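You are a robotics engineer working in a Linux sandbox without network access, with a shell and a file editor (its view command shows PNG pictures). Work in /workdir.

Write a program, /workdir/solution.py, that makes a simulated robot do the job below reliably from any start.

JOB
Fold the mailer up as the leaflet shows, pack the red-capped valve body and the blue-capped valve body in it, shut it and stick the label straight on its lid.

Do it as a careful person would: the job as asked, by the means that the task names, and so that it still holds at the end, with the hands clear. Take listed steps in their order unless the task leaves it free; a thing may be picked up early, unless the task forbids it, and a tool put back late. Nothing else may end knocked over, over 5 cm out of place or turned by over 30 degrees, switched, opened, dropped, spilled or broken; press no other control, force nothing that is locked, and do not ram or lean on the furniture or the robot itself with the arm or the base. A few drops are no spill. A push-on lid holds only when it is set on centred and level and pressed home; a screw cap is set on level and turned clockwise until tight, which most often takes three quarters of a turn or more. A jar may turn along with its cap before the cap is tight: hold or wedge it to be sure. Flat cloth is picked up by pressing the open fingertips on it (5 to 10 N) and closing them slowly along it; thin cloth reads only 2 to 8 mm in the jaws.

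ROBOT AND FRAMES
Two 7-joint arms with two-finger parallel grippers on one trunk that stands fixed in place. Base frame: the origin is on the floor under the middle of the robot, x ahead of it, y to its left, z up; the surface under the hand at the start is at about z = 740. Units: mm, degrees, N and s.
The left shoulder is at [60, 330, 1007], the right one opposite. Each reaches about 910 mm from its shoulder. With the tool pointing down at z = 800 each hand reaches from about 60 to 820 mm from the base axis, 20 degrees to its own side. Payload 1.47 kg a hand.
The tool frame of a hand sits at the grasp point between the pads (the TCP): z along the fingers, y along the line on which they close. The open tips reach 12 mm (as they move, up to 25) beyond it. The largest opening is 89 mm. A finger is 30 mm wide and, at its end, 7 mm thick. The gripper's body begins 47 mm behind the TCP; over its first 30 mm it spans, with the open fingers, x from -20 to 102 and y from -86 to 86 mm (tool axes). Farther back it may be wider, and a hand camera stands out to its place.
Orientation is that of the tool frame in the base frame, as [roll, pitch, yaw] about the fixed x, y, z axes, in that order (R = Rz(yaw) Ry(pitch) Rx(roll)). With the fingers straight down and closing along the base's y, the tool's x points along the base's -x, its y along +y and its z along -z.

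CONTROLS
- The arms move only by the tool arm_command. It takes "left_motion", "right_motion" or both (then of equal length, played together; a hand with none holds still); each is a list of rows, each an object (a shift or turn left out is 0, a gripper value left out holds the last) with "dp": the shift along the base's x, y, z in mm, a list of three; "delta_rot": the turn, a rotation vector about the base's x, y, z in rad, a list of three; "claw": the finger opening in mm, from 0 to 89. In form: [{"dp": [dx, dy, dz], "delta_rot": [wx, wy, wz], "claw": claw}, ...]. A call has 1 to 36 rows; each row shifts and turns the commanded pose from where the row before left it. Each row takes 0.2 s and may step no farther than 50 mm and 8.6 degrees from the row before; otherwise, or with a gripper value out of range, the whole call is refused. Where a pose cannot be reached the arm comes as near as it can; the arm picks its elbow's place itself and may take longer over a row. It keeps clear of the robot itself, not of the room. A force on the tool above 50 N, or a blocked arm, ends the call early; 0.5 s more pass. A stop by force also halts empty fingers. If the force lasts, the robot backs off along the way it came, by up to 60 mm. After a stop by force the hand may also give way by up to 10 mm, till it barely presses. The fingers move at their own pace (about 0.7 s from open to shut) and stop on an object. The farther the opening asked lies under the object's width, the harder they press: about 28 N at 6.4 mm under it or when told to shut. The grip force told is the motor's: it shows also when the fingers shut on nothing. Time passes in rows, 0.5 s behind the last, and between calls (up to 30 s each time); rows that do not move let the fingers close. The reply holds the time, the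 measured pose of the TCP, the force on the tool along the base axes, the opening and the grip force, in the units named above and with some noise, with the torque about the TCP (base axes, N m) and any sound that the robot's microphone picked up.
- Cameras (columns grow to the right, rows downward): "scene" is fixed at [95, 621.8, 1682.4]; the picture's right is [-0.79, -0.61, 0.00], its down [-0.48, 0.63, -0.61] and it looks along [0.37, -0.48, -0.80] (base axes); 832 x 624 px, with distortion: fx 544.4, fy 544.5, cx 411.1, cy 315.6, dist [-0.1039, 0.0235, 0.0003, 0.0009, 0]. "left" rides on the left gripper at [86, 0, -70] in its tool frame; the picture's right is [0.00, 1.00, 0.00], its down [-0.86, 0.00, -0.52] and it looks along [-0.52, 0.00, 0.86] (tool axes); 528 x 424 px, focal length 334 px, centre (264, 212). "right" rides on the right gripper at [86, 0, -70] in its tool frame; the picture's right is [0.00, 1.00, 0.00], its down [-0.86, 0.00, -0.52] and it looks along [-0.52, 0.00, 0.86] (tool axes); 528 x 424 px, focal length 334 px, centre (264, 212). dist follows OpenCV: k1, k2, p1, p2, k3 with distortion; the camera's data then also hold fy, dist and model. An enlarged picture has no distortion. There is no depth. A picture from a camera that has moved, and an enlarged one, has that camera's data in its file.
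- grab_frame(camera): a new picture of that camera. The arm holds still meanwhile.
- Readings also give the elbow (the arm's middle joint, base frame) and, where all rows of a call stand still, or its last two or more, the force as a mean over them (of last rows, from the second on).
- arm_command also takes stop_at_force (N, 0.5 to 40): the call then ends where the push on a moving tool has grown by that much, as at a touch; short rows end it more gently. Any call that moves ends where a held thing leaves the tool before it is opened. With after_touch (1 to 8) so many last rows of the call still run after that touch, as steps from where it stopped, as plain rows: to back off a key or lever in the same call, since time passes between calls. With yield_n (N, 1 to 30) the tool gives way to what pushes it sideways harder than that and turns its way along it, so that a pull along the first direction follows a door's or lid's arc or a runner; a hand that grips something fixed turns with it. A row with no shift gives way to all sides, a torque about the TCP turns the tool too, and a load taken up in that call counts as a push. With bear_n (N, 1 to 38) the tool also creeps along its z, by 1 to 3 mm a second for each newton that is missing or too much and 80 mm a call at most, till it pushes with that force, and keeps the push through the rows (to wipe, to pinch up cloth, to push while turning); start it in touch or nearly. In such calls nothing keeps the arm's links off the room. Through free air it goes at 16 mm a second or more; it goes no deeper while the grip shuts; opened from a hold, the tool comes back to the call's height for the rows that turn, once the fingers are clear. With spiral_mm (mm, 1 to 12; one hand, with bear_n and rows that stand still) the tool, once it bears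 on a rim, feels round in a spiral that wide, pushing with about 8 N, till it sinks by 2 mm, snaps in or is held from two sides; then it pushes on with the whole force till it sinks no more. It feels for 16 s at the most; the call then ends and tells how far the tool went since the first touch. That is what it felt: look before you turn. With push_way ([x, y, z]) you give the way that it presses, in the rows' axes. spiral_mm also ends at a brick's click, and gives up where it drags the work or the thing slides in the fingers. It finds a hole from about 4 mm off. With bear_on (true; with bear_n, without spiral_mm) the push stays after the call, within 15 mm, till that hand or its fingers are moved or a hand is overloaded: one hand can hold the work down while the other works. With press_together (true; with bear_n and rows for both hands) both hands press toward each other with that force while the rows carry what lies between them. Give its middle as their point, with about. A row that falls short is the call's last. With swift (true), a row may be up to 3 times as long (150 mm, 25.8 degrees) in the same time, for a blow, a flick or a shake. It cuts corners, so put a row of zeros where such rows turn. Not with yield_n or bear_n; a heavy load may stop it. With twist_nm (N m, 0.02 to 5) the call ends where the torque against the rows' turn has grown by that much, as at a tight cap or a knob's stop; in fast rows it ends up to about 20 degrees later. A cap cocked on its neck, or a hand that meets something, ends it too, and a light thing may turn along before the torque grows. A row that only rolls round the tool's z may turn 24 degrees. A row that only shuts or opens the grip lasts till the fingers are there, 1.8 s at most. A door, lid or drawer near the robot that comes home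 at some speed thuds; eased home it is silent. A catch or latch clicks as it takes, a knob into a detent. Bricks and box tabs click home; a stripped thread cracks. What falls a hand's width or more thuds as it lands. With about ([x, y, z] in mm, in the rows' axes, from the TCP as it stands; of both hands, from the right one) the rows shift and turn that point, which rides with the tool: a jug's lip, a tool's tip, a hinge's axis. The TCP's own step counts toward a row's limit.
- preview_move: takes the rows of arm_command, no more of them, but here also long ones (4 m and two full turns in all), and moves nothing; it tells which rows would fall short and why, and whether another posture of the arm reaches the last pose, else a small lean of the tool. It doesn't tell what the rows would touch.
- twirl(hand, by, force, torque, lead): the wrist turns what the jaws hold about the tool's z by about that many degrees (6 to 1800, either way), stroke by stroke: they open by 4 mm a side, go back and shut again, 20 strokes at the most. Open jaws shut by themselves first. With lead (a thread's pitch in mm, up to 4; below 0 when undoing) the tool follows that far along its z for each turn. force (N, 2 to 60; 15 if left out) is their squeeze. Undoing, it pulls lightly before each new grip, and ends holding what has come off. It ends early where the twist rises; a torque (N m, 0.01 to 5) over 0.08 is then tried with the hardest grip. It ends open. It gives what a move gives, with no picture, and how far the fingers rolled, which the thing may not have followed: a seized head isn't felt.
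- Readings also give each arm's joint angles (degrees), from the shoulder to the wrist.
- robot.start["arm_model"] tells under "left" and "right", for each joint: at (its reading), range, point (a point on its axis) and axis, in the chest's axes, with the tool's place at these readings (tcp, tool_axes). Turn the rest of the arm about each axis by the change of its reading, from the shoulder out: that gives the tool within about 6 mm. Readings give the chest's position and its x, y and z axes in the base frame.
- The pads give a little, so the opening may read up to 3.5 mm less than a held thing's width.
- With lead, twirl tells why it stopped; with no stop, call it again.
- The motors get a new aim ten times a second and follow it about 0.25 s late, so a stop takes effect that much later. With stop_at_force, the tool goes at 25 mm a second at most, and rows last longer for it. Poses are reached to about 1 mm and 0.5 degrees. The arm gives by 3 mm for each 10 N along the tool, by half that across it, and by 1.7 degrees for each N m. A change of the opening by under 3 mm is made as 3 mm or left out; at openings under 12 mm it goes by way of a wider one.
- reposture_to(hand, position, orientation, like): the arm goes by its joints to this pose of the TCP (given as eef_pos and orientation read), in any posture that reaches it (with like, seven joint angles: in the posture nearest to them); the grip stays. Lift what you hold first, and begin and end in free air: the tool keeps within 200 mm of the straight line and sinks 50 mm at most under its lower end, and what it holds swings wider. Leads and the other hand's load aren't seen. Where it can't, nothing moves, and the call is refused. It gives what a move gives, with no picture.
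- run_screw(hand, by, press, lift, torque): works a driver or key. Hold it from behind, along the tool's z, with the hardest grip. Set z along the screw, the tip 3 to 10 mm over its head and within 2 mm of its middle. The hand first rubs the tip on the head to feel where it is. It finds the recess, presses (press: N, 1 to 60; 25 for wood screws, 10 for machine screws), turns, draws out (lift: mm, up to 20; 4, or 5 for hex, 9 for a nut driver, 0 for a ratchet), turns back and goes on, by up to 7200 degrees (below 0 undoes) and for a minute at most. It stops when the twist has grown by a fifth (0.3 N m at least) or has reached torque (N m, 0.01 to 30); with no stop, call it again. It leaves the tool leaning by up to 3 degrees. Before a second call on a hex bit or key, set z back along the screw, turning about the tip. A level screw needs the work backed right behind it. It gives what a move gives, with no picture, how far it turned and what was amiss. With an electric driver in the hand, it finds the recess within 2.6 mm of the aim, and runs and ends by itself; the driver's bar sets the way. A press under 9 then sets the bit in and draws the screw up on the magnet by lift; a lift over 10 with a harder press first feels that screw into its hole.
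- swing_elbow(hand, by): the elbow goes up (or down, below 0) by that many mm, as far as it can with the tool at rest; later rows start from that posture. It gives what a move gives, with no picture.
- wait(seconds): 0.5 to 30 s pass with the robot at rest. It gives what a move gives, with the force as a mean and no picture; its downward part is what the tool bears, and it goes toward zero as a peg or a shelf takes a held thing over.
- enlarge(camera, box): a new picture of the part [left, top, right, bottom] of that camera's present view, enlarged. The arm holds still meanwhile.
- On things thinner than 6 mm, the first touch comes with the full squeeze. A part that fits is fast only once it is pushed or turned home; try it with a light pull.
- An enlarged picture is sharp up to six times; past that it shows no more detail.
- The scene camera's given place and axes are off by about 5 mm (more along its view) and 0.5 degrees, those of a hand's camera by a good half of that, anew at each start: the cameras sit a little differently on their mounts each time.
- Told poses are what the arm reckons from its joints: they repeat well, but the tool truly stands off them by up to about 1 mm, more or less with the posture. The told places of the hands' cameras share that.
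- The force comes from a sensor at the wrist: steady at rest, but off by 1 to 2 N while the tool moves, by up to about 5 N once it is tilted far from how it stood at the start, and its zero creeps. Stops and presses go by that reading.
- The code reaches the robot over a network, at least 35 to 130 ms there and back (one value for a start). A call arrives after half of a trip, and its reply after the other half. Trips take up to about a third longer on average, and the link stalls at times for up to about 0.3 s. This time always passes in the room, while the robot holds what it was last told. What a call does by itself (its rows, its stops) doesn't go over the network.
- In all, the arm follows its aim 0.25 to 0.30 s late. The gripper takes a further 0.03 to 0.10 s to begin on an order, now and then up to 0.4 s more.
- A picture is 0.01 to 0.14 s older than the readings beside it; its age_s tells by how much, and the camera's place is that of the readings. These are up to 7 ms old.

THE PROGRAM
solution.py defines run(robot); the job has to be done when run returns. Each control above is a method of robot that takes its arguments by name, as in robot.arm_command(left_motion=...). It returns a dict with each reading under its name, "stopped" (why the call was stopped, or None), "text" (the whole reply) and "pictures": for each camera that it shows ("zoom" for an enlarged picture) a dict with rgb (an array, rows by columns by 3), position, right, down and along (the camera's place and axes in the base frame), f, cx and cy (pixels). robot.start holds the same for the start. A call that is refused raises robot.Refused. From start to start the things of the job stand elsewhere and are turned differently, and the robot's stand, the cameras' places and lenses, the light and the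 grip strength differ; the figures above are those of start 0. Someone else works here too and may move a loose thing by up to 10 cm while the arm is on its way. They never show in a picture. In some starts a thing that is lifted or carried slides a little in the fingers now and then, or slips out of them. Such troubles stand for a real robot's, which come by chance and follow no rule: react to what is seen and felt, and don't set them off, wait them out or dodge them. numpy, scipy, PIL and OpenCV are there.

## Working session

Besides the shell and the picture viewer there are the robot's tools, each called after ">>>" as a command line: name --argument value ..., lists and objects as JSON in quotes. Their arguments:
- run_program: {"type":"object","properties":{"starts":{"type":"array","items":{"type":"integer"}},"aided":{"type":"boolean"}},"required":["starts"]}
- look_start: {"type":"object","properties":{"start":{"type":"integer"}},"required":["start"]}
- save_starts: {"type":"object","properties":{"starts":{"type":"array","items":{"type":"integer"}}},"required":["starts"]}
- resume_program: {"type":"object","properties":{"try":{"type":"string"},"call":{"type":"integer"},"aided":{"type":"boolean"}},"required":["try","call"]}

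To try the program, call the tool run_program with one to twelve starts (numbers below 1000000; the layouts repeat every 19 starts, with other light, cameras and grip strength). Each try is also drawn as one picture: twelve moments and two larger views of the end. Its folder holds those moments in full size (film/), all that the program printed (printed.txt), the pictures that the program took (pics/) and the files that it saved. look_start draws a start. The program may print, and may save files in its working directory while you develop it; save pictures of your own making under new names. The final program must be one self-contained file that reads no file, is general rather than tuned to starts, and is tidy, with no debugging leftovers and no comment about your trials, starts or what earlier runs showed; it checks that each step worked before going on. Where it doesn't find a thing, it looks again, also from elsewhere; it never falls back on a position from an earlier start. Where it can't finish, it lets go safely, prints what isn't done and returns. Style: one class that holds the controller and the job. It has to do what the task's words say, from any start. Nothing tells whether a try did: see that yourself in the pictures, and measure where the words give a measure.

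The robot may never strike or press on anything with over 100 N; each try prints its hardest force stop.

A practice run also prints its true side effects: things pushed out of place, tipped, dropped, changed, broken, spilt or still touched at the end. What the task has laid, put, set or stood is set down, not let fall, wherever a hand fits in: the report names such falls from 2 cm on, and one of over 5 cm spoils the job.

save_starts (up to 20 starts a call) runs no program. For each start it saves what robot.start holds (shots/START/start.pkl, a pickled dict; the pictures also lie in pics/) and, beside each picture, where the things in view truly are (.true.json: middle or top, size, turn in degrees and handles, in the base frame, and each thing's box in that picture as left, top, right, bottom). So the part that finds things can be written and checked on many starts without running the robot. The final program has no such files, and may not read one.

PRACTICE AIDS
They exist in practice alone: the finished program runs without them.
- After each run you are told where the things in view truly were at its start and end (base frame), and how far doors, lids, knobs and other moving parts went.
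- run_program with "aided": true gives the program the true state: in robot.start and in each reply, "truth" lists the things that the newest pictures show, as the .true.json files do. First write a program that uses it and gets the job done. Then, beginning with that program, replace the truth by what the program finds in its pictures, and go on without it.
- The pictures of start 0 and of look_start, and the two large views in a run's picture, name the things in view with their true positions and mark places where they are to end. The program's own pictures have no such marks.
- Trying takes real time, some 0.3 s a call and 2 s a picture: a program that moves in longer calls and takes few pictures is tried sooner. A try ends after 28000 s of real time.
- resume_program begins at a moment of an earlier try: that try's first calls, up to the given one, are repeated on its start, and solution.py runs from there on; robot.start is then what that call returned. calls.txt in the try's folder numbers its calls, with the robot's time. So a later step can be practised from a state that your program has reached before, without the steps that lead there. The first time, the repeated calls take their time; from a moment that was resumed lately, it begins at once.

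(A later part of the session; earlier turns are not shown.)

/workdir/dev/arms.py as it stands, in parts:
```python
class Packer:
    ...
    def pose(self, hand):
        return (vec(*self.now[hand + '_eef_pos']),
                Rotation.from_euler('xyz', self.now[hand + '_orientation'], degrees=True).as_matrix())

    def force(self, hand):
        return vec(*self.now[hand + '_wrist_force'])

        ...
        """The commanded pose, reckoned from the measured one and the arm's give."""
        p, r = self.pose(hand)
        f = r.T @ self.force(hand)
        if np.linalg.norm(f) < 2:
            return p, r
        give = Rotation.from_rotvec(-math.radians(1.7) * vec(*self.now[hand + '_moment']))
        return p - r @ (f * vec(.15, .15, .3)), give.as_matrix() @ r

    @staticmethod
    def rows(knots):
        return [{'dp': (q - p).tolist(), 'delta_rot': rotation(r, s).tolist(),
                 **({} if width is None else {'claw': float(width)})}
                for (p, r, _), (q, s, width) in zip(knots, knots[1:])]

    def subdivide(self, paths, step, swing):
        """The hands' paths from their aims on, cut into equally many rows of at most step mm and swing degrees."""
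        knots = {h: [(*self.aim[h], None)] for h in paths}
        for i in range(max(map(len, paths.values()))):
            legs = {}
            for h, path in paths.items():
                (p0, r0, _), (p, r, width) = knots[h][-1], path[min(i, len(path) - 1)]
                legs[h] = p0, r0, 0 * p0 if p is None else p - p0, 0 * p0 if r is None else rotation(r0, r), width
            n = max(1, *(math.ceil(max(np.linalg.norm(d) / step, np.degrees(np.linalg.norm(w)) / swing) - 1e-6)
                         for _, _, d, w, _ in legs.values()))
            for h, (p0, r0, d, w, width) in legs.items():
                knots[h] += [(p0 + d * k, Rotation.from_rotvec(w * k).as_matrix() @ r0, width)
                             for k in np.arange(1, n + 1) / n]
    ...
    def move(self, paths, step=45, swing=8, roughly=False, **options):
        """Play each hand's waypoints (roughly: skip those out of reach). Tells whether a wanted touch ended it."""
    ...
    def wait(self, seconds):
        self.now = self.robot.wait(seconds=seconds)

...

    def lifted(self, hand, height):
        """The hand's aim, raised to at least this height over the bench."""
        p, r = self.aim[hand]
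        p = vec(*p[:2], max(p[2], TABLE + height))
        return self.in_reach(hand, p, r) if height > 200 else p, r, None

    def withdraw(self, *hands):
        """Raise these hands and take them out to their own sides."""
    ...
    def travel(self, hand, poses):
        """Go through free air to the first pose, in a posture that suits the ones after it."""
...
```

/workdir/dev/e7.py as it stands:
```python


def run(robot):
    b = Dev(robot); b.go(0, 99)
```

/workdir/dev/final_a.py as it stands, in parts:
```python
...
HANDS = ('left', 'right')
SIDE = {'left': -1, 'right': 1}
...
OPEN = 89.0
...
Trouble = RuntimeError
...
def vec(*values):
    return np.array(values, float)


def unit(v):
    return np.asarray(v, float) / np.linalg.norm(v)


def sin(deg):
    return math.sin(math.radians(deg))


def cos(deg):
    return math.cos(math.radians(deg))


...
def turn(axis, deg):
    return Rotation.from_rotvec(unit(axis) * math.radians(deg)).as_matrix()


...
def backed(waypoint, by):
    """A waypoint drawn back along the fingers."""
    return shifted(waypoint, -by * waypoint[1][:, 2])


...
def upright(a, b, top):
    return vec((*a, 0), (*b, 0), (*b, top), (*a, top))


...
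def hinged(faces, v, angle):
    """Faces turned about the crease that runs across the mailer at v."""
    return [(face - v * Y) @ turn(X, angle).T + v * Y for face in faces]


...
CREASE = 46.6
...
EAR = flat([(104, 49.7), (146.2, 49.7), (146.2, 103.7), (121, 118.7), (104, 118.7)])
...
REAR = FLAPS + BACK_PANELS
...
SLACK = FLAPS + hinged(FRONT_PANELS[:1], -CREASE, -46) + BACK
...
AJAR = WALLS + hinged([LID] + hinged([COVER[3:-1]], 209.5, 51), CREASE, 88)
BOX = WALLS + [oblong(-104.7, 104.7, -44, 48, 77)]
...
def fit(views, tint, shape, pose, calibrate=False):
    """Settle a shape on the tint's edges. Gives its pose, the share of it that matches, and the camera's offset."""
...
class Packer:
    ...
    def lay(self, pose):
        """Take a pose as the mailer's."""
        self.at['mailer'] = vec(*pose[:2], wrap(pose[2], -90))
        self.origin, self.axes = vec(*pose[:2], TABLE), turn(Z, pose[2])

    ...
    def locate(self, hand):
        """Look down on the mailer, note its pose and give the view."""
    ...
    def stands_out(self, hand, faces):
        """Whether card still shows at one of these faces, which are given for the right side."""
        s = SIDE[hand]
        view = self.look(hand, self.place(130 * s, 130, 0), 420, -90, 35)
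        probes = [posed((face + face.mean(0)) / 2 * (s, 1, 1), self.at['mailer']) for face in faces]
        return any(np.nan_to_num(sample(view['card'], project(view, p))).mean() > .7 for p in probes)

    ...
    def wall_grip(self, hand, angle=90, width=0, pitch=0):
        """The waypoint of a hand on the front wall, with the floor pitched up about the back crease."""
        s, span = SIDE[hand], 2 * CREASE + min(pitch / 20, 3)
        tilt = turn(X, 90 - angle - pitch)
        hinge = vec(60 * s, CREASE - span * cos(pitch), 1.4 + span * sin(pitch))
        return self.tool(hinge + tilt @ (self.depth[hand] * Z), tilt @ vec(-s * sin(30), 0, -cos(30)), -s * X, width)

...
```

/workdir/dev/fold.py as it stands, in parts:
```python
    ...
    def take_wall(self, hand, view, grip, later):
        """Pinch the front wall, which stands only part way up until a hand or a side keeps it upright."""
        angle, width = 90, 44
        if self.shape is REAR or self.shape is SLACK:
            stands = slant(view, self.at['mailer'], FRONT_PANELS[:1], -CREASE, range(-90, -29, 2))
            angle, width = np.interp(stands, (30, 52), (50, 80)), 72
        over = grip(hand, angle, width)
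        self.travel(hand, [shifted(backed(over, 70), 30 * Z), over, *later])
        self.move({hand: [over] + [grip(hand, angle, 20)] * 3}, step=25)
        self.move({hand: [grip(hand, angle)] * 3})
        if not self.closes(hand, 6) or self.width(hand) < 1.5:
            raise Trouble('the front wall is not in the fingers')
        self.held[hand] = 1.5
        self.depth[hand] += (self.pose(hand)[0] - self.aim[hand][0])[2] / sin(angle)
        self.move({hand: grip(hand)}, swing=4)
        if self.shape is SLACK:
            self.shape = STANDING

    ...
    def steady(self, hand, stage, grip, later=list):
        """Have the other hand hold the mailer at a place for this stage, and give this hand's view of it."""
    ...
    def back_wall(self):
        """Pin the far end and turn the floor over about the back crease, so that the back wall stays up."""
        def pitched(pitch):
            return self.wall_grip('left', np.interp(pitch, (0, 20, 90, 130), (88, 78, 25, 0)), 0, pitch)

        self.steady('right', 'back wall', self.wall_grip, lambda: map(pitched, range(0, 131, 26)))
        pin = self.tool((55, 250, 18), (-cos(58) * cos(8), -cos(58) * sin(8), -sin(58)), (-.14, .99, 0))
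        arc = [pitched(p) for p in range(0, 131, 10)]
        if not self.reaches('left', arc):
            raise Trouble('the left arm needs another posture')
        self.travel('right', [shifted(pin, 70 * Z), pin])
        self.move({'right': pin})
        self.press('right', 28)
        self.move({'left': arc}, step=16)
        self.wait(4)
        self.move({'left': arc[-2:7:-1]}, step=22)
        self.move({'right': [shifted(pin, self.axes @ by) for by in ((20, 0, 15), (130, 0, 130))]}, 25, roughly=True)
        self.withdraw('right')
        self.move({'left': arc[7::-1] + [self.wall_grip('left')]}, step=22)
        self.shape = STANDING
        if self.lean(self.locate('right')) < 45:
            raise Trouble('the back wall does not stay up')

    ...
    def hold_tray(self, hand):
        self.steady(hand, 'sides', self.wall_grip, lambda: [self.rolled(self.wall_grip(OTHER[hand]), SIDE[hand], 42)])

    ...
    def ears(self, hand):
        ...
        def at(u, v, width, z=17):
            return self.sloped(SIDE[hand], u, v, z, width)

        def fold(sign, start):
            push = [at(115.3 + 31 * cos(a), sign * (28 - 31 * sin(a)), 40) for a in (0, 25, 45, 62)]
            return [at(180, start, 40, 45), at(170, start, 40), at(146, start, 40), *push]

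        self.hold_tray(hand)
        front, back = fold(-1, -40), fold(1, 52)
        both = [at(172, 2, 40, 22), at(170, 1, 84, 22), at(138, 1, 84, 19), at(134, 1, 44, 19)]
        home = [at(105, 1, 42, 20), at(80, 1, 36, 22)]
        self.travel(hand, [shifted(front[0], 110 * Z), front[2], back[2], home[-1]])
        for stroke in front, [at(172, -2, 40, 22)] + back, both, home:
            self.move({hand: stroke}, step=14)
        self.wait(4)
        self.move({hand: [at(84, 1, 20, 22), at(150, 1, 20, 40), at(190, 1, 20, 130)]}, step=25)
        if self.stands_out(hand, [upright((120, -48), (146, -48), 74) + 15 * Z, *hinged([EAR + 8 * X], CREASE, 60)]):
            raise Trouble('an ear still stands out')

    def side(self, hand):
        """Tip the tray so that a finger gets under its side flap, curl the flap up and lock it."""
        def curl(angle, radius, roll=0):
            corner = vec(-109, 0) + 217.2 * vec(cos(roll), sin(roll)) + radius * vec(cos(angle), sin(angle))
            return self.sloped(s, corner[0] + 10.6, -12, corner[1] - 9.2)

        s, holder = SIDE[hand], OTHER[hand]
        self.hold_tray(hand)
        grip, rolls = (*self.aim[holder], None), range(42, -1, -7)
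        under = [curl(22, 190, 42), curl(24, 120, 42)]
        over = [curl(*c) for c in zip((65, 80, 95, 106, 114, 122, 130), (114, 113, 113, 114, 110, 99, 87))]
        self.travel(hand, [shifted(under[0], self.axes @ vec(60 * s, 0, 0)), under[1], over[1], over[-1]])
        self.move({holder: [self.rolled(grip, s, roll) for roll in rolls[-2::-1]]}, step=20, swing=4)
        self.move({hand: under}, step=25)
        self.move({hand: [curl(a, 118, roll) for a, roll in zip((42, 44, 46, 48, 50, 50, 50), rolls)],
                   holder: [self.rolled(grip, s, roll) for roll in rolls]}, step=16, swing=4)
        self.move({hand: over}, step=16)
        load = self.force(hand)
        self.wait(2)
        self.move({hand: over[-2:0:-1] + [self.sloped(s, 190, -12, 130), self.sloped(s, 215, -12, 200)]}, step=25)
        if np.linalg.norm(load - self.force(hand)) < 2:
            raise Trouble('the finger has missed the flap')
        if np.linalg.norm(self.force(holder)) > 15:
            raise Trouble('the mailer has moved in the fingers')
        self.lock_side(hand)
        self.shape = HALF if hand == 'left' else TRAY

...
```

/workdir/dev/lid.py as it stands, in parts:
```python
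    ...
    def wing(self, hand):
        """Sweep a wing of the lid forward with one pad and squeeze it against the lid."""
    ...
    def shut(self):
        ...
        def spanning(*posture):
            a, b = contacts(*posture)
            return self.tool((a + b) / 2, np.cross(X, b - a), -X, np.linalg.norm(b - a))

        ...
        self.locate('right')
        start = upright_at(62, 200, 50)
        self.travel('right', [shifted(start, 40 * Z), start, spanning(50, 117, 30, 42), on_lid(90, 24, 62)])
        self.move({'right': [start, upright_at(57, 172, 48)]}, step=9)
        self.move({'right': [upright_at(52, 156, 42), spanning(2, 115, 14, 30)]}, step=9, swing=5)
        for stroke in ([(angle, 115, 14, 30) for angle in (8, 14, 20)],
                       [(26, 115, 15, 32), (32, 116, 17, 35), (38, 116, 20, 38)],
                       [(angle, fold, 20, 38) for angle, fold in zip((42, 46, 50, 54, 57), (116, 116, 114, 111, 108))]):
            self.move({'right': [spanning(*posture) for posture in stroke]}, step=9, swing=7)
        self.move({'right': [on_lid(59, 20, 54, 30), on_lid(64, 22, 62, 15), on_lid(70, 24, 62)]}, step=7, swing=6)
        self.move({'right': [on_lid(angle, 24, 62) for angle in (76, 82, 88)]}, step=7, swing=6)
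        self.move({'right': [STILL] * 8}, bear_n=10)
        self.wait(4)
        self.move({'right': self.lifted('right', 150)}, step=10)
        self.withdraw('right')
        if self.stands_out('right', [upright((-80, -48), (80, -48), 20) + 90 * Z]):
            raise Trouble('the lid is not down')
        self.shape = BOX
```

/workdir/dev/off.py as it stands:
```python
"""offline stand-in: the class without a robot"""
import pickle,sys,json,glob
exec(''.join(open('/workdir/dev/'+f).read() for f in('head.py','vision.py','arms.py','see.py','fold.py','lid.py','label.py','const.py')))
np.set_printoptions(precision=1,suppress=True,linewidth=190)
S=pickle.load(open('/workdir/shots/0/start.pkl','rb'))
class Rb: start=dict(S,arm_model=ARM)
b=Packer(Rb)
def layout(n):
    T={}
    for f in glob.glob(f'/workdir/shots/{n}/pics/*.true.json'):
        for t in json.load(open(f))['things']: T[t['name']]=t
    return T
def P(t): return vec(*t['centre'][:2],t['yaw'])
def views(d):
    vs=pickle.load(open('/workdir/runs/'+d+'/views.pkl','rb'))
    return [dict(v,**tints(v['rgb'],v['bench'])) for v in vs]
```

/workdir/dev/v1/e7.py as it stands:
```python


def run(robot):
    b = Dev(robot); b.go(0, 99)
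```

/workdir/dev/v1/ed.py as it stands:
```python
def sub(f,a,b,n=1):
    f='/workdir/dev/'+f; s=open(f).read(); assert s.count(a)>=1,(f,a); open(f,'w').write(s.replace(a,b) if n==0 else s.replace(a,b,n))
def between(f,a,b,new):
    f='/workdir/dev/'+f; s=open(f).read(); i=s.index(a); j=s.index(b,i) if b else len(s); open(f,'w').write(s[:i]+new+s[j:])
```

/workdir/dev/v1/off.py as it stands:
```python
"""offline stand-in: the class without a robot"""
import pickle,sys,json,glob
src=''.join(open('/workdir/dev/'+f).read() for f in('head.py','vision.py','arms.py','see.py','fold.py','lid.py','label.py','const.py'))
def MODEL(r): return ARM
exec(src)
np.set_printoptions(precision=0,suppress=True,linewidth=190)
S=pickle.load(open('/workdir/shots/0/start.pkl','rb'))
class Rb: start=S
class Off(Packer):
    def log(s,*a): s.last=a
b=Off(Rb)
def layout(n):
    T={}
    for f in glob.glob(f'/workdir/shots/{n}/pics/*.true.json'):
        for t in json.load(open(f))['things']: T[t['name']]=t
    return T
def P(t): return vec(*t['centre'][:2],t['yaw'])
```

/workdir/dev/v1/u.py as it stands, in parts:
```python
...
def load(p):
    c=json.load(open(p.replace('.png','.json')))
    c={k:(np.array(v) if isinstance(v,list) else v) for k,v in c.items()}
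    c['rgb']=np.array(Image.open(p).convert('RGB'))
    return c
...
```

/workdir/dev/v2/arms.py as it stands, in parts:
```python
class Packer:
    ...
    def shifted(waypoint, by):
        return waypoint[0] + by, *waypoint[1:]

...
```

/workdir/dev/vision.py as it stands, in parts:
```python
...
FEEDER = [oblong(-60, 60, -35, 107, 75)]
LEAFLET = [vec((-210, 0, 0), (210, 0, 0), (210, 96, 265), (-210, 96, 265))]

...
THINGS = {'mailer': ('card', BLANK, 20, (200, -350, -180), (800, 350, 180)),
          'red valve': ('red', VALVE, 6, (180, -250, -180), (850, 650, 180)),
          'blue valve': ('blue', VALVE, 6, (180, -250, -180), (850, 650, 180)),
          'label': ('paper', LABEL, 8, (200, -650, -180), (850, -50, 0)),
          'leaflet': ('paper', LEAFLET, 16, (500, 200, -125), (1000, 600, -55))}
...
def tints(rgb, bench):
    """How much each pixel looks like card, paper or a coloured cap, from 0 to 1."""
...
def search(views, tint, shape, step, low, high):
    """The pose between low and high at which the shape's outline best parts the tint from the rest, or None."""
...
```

View /tmp/m.png

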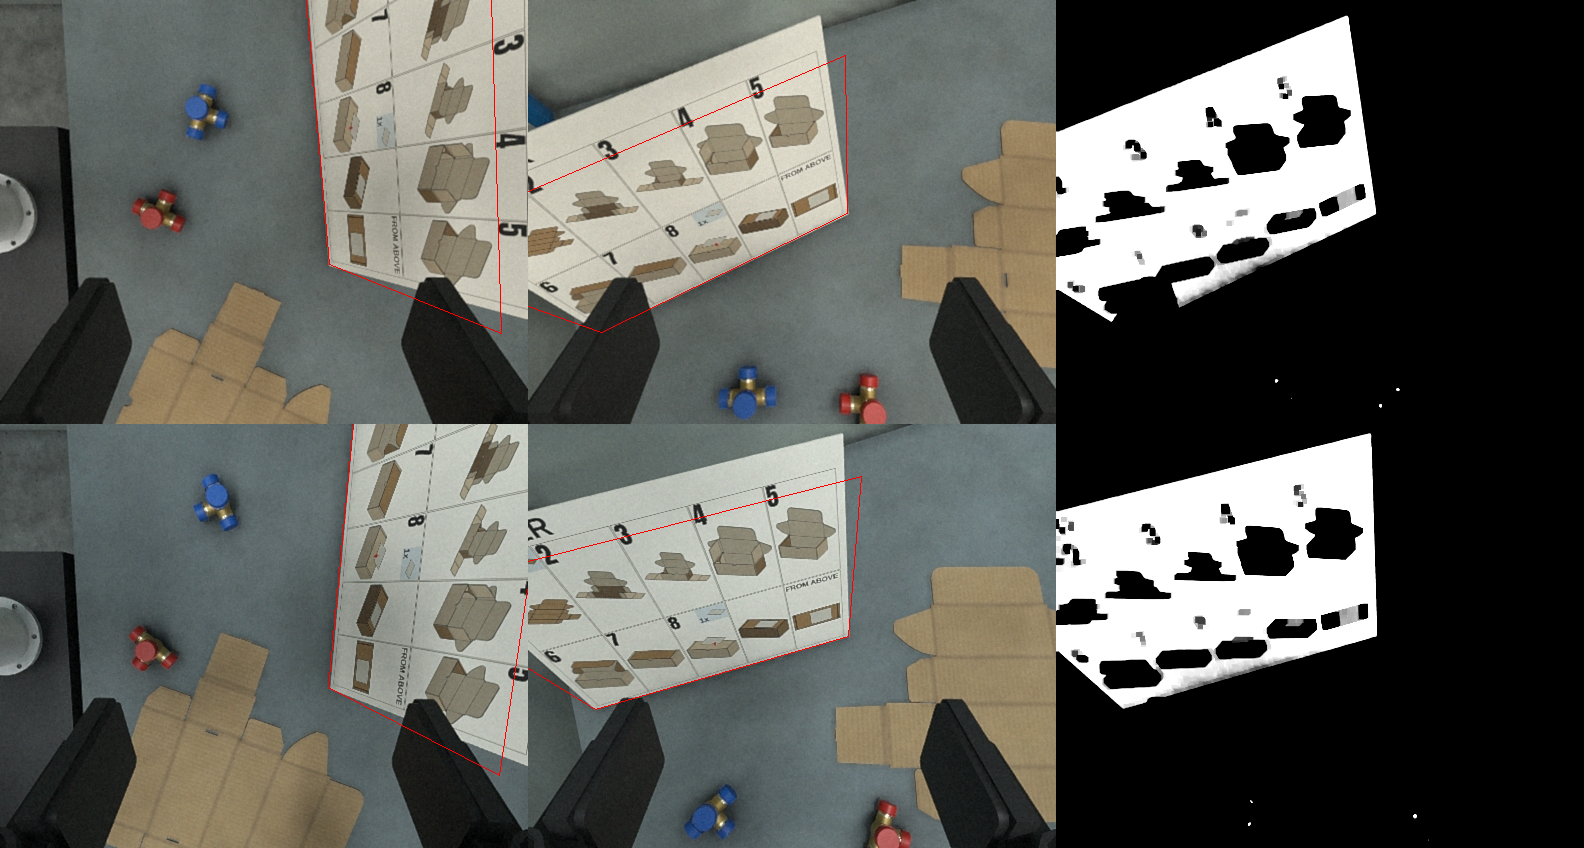

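```bash
cd /workdir; cat > /tmp/lf.py <<'E'
from off import *
import os
D=[]
for d in ['087_start51','083_start41','087_start57','087_start58','087_start59','087_start61','084_start52','083_start48','084_start55','083_start45']:
    vs=views(d)
    L=[v for v in vs[:8] if v['hand']=='left']
    t=[v['T']['leaflet'] for v in vs if 'leaflet' in v['T']][0]
    p=P(t); p[:2]-=95*turn(Z,p[2])[:2,1]
    D.append(([L[0],L[3]],p))
for z0 in (0,):
  for vt,zt in [(96,265),(134,265),(150,265),(170,265),(190,265),(150,255),(170,245),(120,275),(110,285)]:
    shape=[vec((-210,0,z0),(210,0,z0),(210,vt,zt),(-210,vt,zt))]
    sh=[fit(U,'paper',shape,p)[1] for U,p in D]
    print(vt,zt,np.round(np.array(sh)*100), round(np.mean(sh),2))
E
dev/g /tmp/lf.py
```

```text
96 265 [33. 38. 50. 75. 45. 57. 56. 70. 53. 59.] 0.54
134 265 [52. 53. 69. 89. 72. 73. 67. 85. 59. 76.] 0.69
150 265 [71. 72. 70. 90. 89. 82. 65. 91. 60. 78.] 0.77
170 265 [53. 52. 50. 95. 64. 72. 61. 79. 59. 72.] 0.66
190 265 [47. 43. 46. 87. 54. 68. 54. 71. 59. 67.] 0.6
150 255 [72. 70. 63. 90. 83. 81. 65. 87. 64. 77.] 0.75
170 245 [44. 46. 55. 89. 63. 71. 55. 73. 65. 66.] 0.63
120 275 [42. 45. 60. 82. 59. 63. 62. 75. 56. 62.] 0.61
110 285 [38. 37. 55. 77. 54. 61. 58. 71. 54. 59.] 0.56
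```

```bash
cd /workdir; sed -i 's/  for vt,zt in .*/  for vt,zt in [(a,c) for a in (142,146,150,154) for c in (256,260,264)]:/' /tmp/lf.py; dev/g /tmp/lf.py
```

```text
142 256 [62. 44. 69. 90. 78. 79. 67. 90. 59. 77.] 0.72
142 260 [44. 60. 67. 90. 71. 80. 72. 91. 64. 77.] 0.71
142 264 [77. 78. 81. 89. 87. 80. 73. 90. 69. 76.] 0.8
146 256 [45. 49. 63. 90. 77. 81. 65. 91. 64. 78.] 0.7
146 260 [73. 78. 71. 90. 91. 80. 65. 90. 71. 78.] 0.79
146 264 [77. 76. 72. 90. 95. 83. 67. 91. 65. 77.] 0.79
150 256 [76. 78. 67. 90. 87. 81. 65. 88. 68. 78.] 0.78
150 260 [72. 76. 70. 90. 92. 84. 65. 90. 65. 78.] 0.78
150 264 [70. 73. 69. 90. 89. 82. 65. 91. 62. 78.] 0.77
154 256 [71. 69. 63. 90. 82. 84. 65. 85. 63. 78.] 0.75
154 260 [69. 66. 63. 90. 79. 84. 65. 88. 58. 78.] 0.74
154 264 [60. 60. 65. 90. 76. 82. 65. 89. 59. 77.] 0.72
```

```bash
cd /workdir/dev; cat > /tmp/e.py <<'E'
from ed import *
sub('vision.py','(210, 96, 265), (-210, 96, 265)','(210, 146, 262), (-210, 146, 262)')
E
PYTHONPATH=. python3 /tmp/e.py; cd ..; cat > /tmp/lf.py <<'E'
from off import *
import os
done=set()
for d in sorted(glob.glob('/workdir/runs/08[2-9]_start*'))[::-1]:
    n=int(d.split('start')[1])
    if n%19 in done or not os.path.exists(d+'/views.pkl') or not os.path.exists(d+'/state0.pkl'): continue
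    vs=pickle.load(open(d+'/views.pkl','rb'))
    L=[dict(v,**tints(v['rgb'],v['bench'])) for v in vs[:8] if v['hand']=='left']
    done.add(n%19)
    T=[v['T']['leaflet'] for v in vs if 'leaflet' in v['T']]
    p=P(T[0]) if T else vec(0,0,0); p[:2]-=95*turn(Z,p[2])[:2,1]
    tint,shape,step,low,high=THINGS['leaflet']
    U=[L[0],L[3]]
    s=search(U,tint,shape,step,low,high); q,sh,_=fit(U,tint,shape,s)
    # wrist distance of the first grip
    st=pickle.load(open(d+'/state2.pkl','rb')); b.lay(st['at']['mailer'])
    w=[np.linalg.norm(g[0]-247*g[1][:,2]-vec(60,-330*SIDE[h],1007)) for h in HANDS for g in [b.wall_grip(h,80,72)]]
    print(n%19,q,p,round(sh,2),st['at']['mailer'],np.round(w))
E
dev/g /tmp/lf.py; W=130 dev/ps 51 12 12 087
```

```text
14 [751.5 225.1 -94.8] [750.4 225.3 -95. ] 0.73 [347.2 -21.9 -94.6] [259. 217.]
8 [864.6 336.  -95. ] [860.4 337.3 -95. ] 0.99 [ 543.3  -39.1 -105.3] [471. 366.]
5 [684.8 321.4 -96.9] [685.5 320.9 -96. ] 0.89 [347.5  66.4 -88.8] [203. 283.]
4 [713.8 284.7 -83. ] [711.7 285.4 -83. ] 0.83 [ 354.3  -16.7 -102.1] [280. 217.]
3 [606.6 453.5 -94.1] [600.2 454.6 -94. ] 0.89 [ 354.4   74.7 -111. ] [279. 293.]
2 [598.3 296.6 -83.9] [594.5 297.1 -84. ] 0.94 [ 370.8 -109.1 -125.5] [414. 171.]
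1 [860.6 336.8 -97.5] [858.7 335.6 -97. ] 0.9 [504.4  -5.3 -84.8] [366. 389.]
0 [669.9 392.7 -94.8] [667.2 392.6 -94. ] 0.76 [423.9 -18.4 -91.4] [315. 292.]
16 [679.  390.2 -87.8] [676.1 390.7 -88. ] 0.74 [ 517.3   94.4 -186.7] [680. 607.]
13 [569.  452.8 -84.1] [565.5 453.1 -84. ] 0.82 [ 355.3  -37.  -114.9] [329. 204.]
11 [830.7 282.3 -89.6] [  0. -95.   0.] 0.55 [ 475.1  -99.2 -106.7] [438. 280.]
18 [767.5 328.1 -84.2] [767.5 328.1 -84. ] 0.91 [363.8 -29.2 -88.2] [265. 240.]
17 [683.7 265.6 -77.1] [681.4 265.6 -77. ] 0.67 [449.5 -32.3 -97.8] [359. 295.]
15 [735.8 358.2 -87.4] [736.1 358.  -87. ] 0.78 [ 412.9  -15.9 -107. ] [346. 260.]
12 [850.2 324.7 -84.2] [845.5 327.1 -84. ] 0.99 [546.5   4.2 -50.7] [376. 550.]
10 [ 771.6  390.7 -106.8] [ 772.2  391.8 -107. ] 0.91 [390.9 179.7 -96.1] [263. 394.]
9 [773.4 330.5 -90.7] [776.  330.7 -91. ] 0.79 [518.5 -67.8 -65.7] [393. 454.]
7 [781.5 304.3 -94.5] [781.4 305.3 -95. ] 0.78 [ 491.7  -49.4 -101. ] [414. 322.]
6 [851.1 344.8 -96.5] [851.7 346.6 -97. ] 1.0 [489.  -71.7 -97. ] [411. 322.]
566 #### 12 shutting the lid
574 fit card [459.5 94.5 -88.7] 0.72 true [459. 94. -89.]
580 . shut r [-1. 32.6 172.2] F [0 -1 3] w 47.4 g 1
581 . shut r [-1.1 29.6 154.1] F [1 -1 5] w 30.1 g 1
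583 . shut r [-1. 8.9 145.9] F [1 0 5] w 30.1 g 0
585 . shut r [-1.7 -10.6 124.4] F [1 0 4] w 36.8 g 2
587 . shut r [-1.7 -24.1 103.1] F [-1 2 3] w 38.7 g 2
590 . shut r [-1.4 -43.9 100.6] F [1 0 3] w 62.7 g 1
591 . shut r [-1.1 -48.3 79.8] F [0 0 3] w 62.4 g 1
593 . shut r [-1.5 -44.2 73.3] F [1 3 8] w 64.0 g 3
599 . shut r [-0.9 -47.8 125.5] F [1 0 -1] w 62.4 g 0
607 stands_out right False
607 end 459,94,741/-89/0 bw=91 fw=89 liw=97 llw=89 lwt=83 l=92 riw=97 rlw=92 rwt=82 tf=88 label 328,-341,815/-68/0
```

```bash
cd /workdir/dev; cat > /tmp/e.py <<'E'
from ed import *
between('arms.py','    @staticmethod\n    def in_reach','    def lifted','''    @staticmethod
    def stretch(hand, p, r):
        """The way from the shoulder to the wrist, with the tool at this pose."""
        return p - 247 * r[:, 2] - vec(60, -330 * SIDE[hand], 1007)

    def in_reach(self, hand, p, r):
        """A position, drawn in toward the shoulder if the arm would be stretched there."""
        stretch = self.stretch(hand, p, r)
        return p - unit(stretch * (1, 1, 0)) * 1.2 * max(0, np.linalg.norm(stretch) - 660)

''')
sub('fold.py','''        if self.shape is REAR or self.shape is SLACK:
''','''        if not self.held and (self.shape is REAR or self.shape is SLACK):
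''')
sub('fold.py','''        self.travel(hand, [shifted(backed(over, 70), 30 * Z), over, *later])
''','''        far = 150 if self.shape is AJAR else 70  # The hand has to come down outside a folded wing.
        self.travel(hand, [shifted(backed(over, far), 25 * Z), over, *later])
''')
sub('fold.py','''        self.steady('right', 'back wall', self.wall_grip, lambda''','''        if np.linalg.norm(self.stretch('left', *self.wall_grip('left', 80)[:2])) < 235:
            self.steady('left', 'back wall', self.wall_grip)  # Too close for the left arm: the right one hands it on.
        self.steady('right', 'back wall', self.wall_grip, lambda''')
between('fold.py','        def fold(sign, start):','    def side(self','''        def fold(sign, start):
            push = [at(115.3 + 31 * cos(a), sign * (48 - width / 2 - 31 * sin(a)), width)
                    for a, width in ((0, 40), (25, 40), (45, 34), (62, 28), (76, 24))]
            return [at(180, start, 40, 45), at(170, start, 40), at(146, start, 40), *push, at(172, 6 * sign, 24, 22)]

        self.hold_tray(hand)
        front, back = fold(-1, -40), fold(1, 52)
        both = [at(172, 4, OPEN, 22), at(170, 4, OPEN, 22), at(136, 4, OPEN, 19), at(132, 2, 44, 19)]
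        home = [at(105, 1, 42, 20), at(80, 1, 36, 22)]
        out = [upright((120, -48), (146, -48), 74) + 15 * Z, *hinged([EAR + 8 * X], CREASE, 60)]
        for _ in range(3):
            self.travel(hand, [shifted(front[0], 110 * Z), front[2], back[2], home[-1]])
            for stroke in front, back, both, home:
                self.move({hand: stroke}, step=14)
            self.wait(4)
            self.move({hand: [at(84, 1, 20, 22), at(150, 1, 20, 40), at(190, 1, 20, 130)]}, step=25)
            if not self.stands_out(hand, out):
                return
        raise Trouble('an ear still stands out')

''')
sub('lid.py','''            self.move({'right': [spanning(*posture) for posture in stroke]}, step=9, swing=7)
''','''            self.move({'right': [spanning(*posture) for posture in stroke]}, step=9, swing=7)
            if np.linalg.norm(self.force('right')) > 20:
                raise Trouble('the lid jams')
''')
sub('lid.py','''        self.withdraw('right')
        if self.stands_out('right', [upright''','''        self.withdraw('right')
        if self.stands_out('right', [upright''')
E
PYTHONPATH=. python3 /tmp/e.py; cd ..; grep -n 'stands_out\|fit card' runs/087_start51/log.txt | tail -8;  grep -h "shut r" runs/08[2-7]*/log.txt | grep -o 'F \[[^]]*\]' | tr -d 'F[]' | awk '{n=sqrt($1^2+$2^2+$3^2); h[int(n/3)*3]++} END{for(k in h) print k, h[k]}' | sort -n; W=130 dev/ps 1021 3 3 089
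```

```text
176:514 fit card [439.1 93.6 -78.8] 0.57 true [438. 95. -79.]
182:536 fit card [400.8 92.5 -91.8] 0.53 true [401. 91. -92.]
188:563 stands_out right False
193:574 fit card [459.5 94.5 -88.7] 0.72 true [459. 94. -89.]
203:607 stands_out right False
207:617 fit card [458. 94.3 -88.7] 0.9 true [459. 94. -89.]
213:633 fit card [458. 94.2 -88.8] 0.81 true [459. 94. -89.]
229:678 fit card [458.1 94.1 -88.8] 0.89 true [459. 94. -89.]
0 35
3 152
6 48
9 8
171 #### 3 folding the right ears
173 route sides [430. 3.2 -96. ]
175 . slide l [-71.8 25.9 51.4] F [1 -3 8] w 2.9 g 25
179 fit card [428.9 2.8 -96.4] 0.5 true [428. 2. -96.]
187 . ears l [-60.4 -46.9 51.2] F [-1 -1 7] w 2.9 g 25 r [130.7 -0.8 16.9] F [2 0 -1] w 39.6 g 0
191 . ears l [-60.4 -47.2 51.2] F [-2 0 7] w 3.1 g 25 r [130.3 1.1 16.8] F [1 1 0] w 39.6 g 1
194 . ears l [-63.8 -46. 51.2] F [-8 0 8] w 3.1 g 24 r [137.4 3.7 19.2] F [6 2 1] w 44.4 g 0
196 . ears l [-60.5 -48.3 51.1] F [-3 -2 10] w 3.1 g 25 r [80. 1.9 21.7] F [0 2 0] w 36.5 g 0
202 . ears l [-59.7 -47.8 51. ] F [-1 0 6] w 3.1 g 25 r [190.4 1.4 129.1] F [-1 0 0] w 19.9 g 0
207 stands_out right False
207 end 429,2,741/-96/0 bw=53 fw=90 rfe=80
```

```bash
cd /workdir/dev; cat > /tmp/e.py <<'E'
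from ed import *
sub('lid.py','''        self.withdraw('right')
        if self.stands_out('right', [upright((-80, -48), (80, -48), 20) + 90 * Z]):
            raise Trouble('the lid is not down')
        self.shape = BOX
''','''        self.shape = BOX
        self.locate('right')
        if self.stands_out('right', [upright((-80, -48), (80, -48), 20) + 90 * Z]):
            self.shape = AJAR
            raise Trouble('the lid is not down')
''')
E
PYTHONPATH=. python3 /tmp/e.py; cd ..; dev/b e7.py
```

```text
(no output)
```

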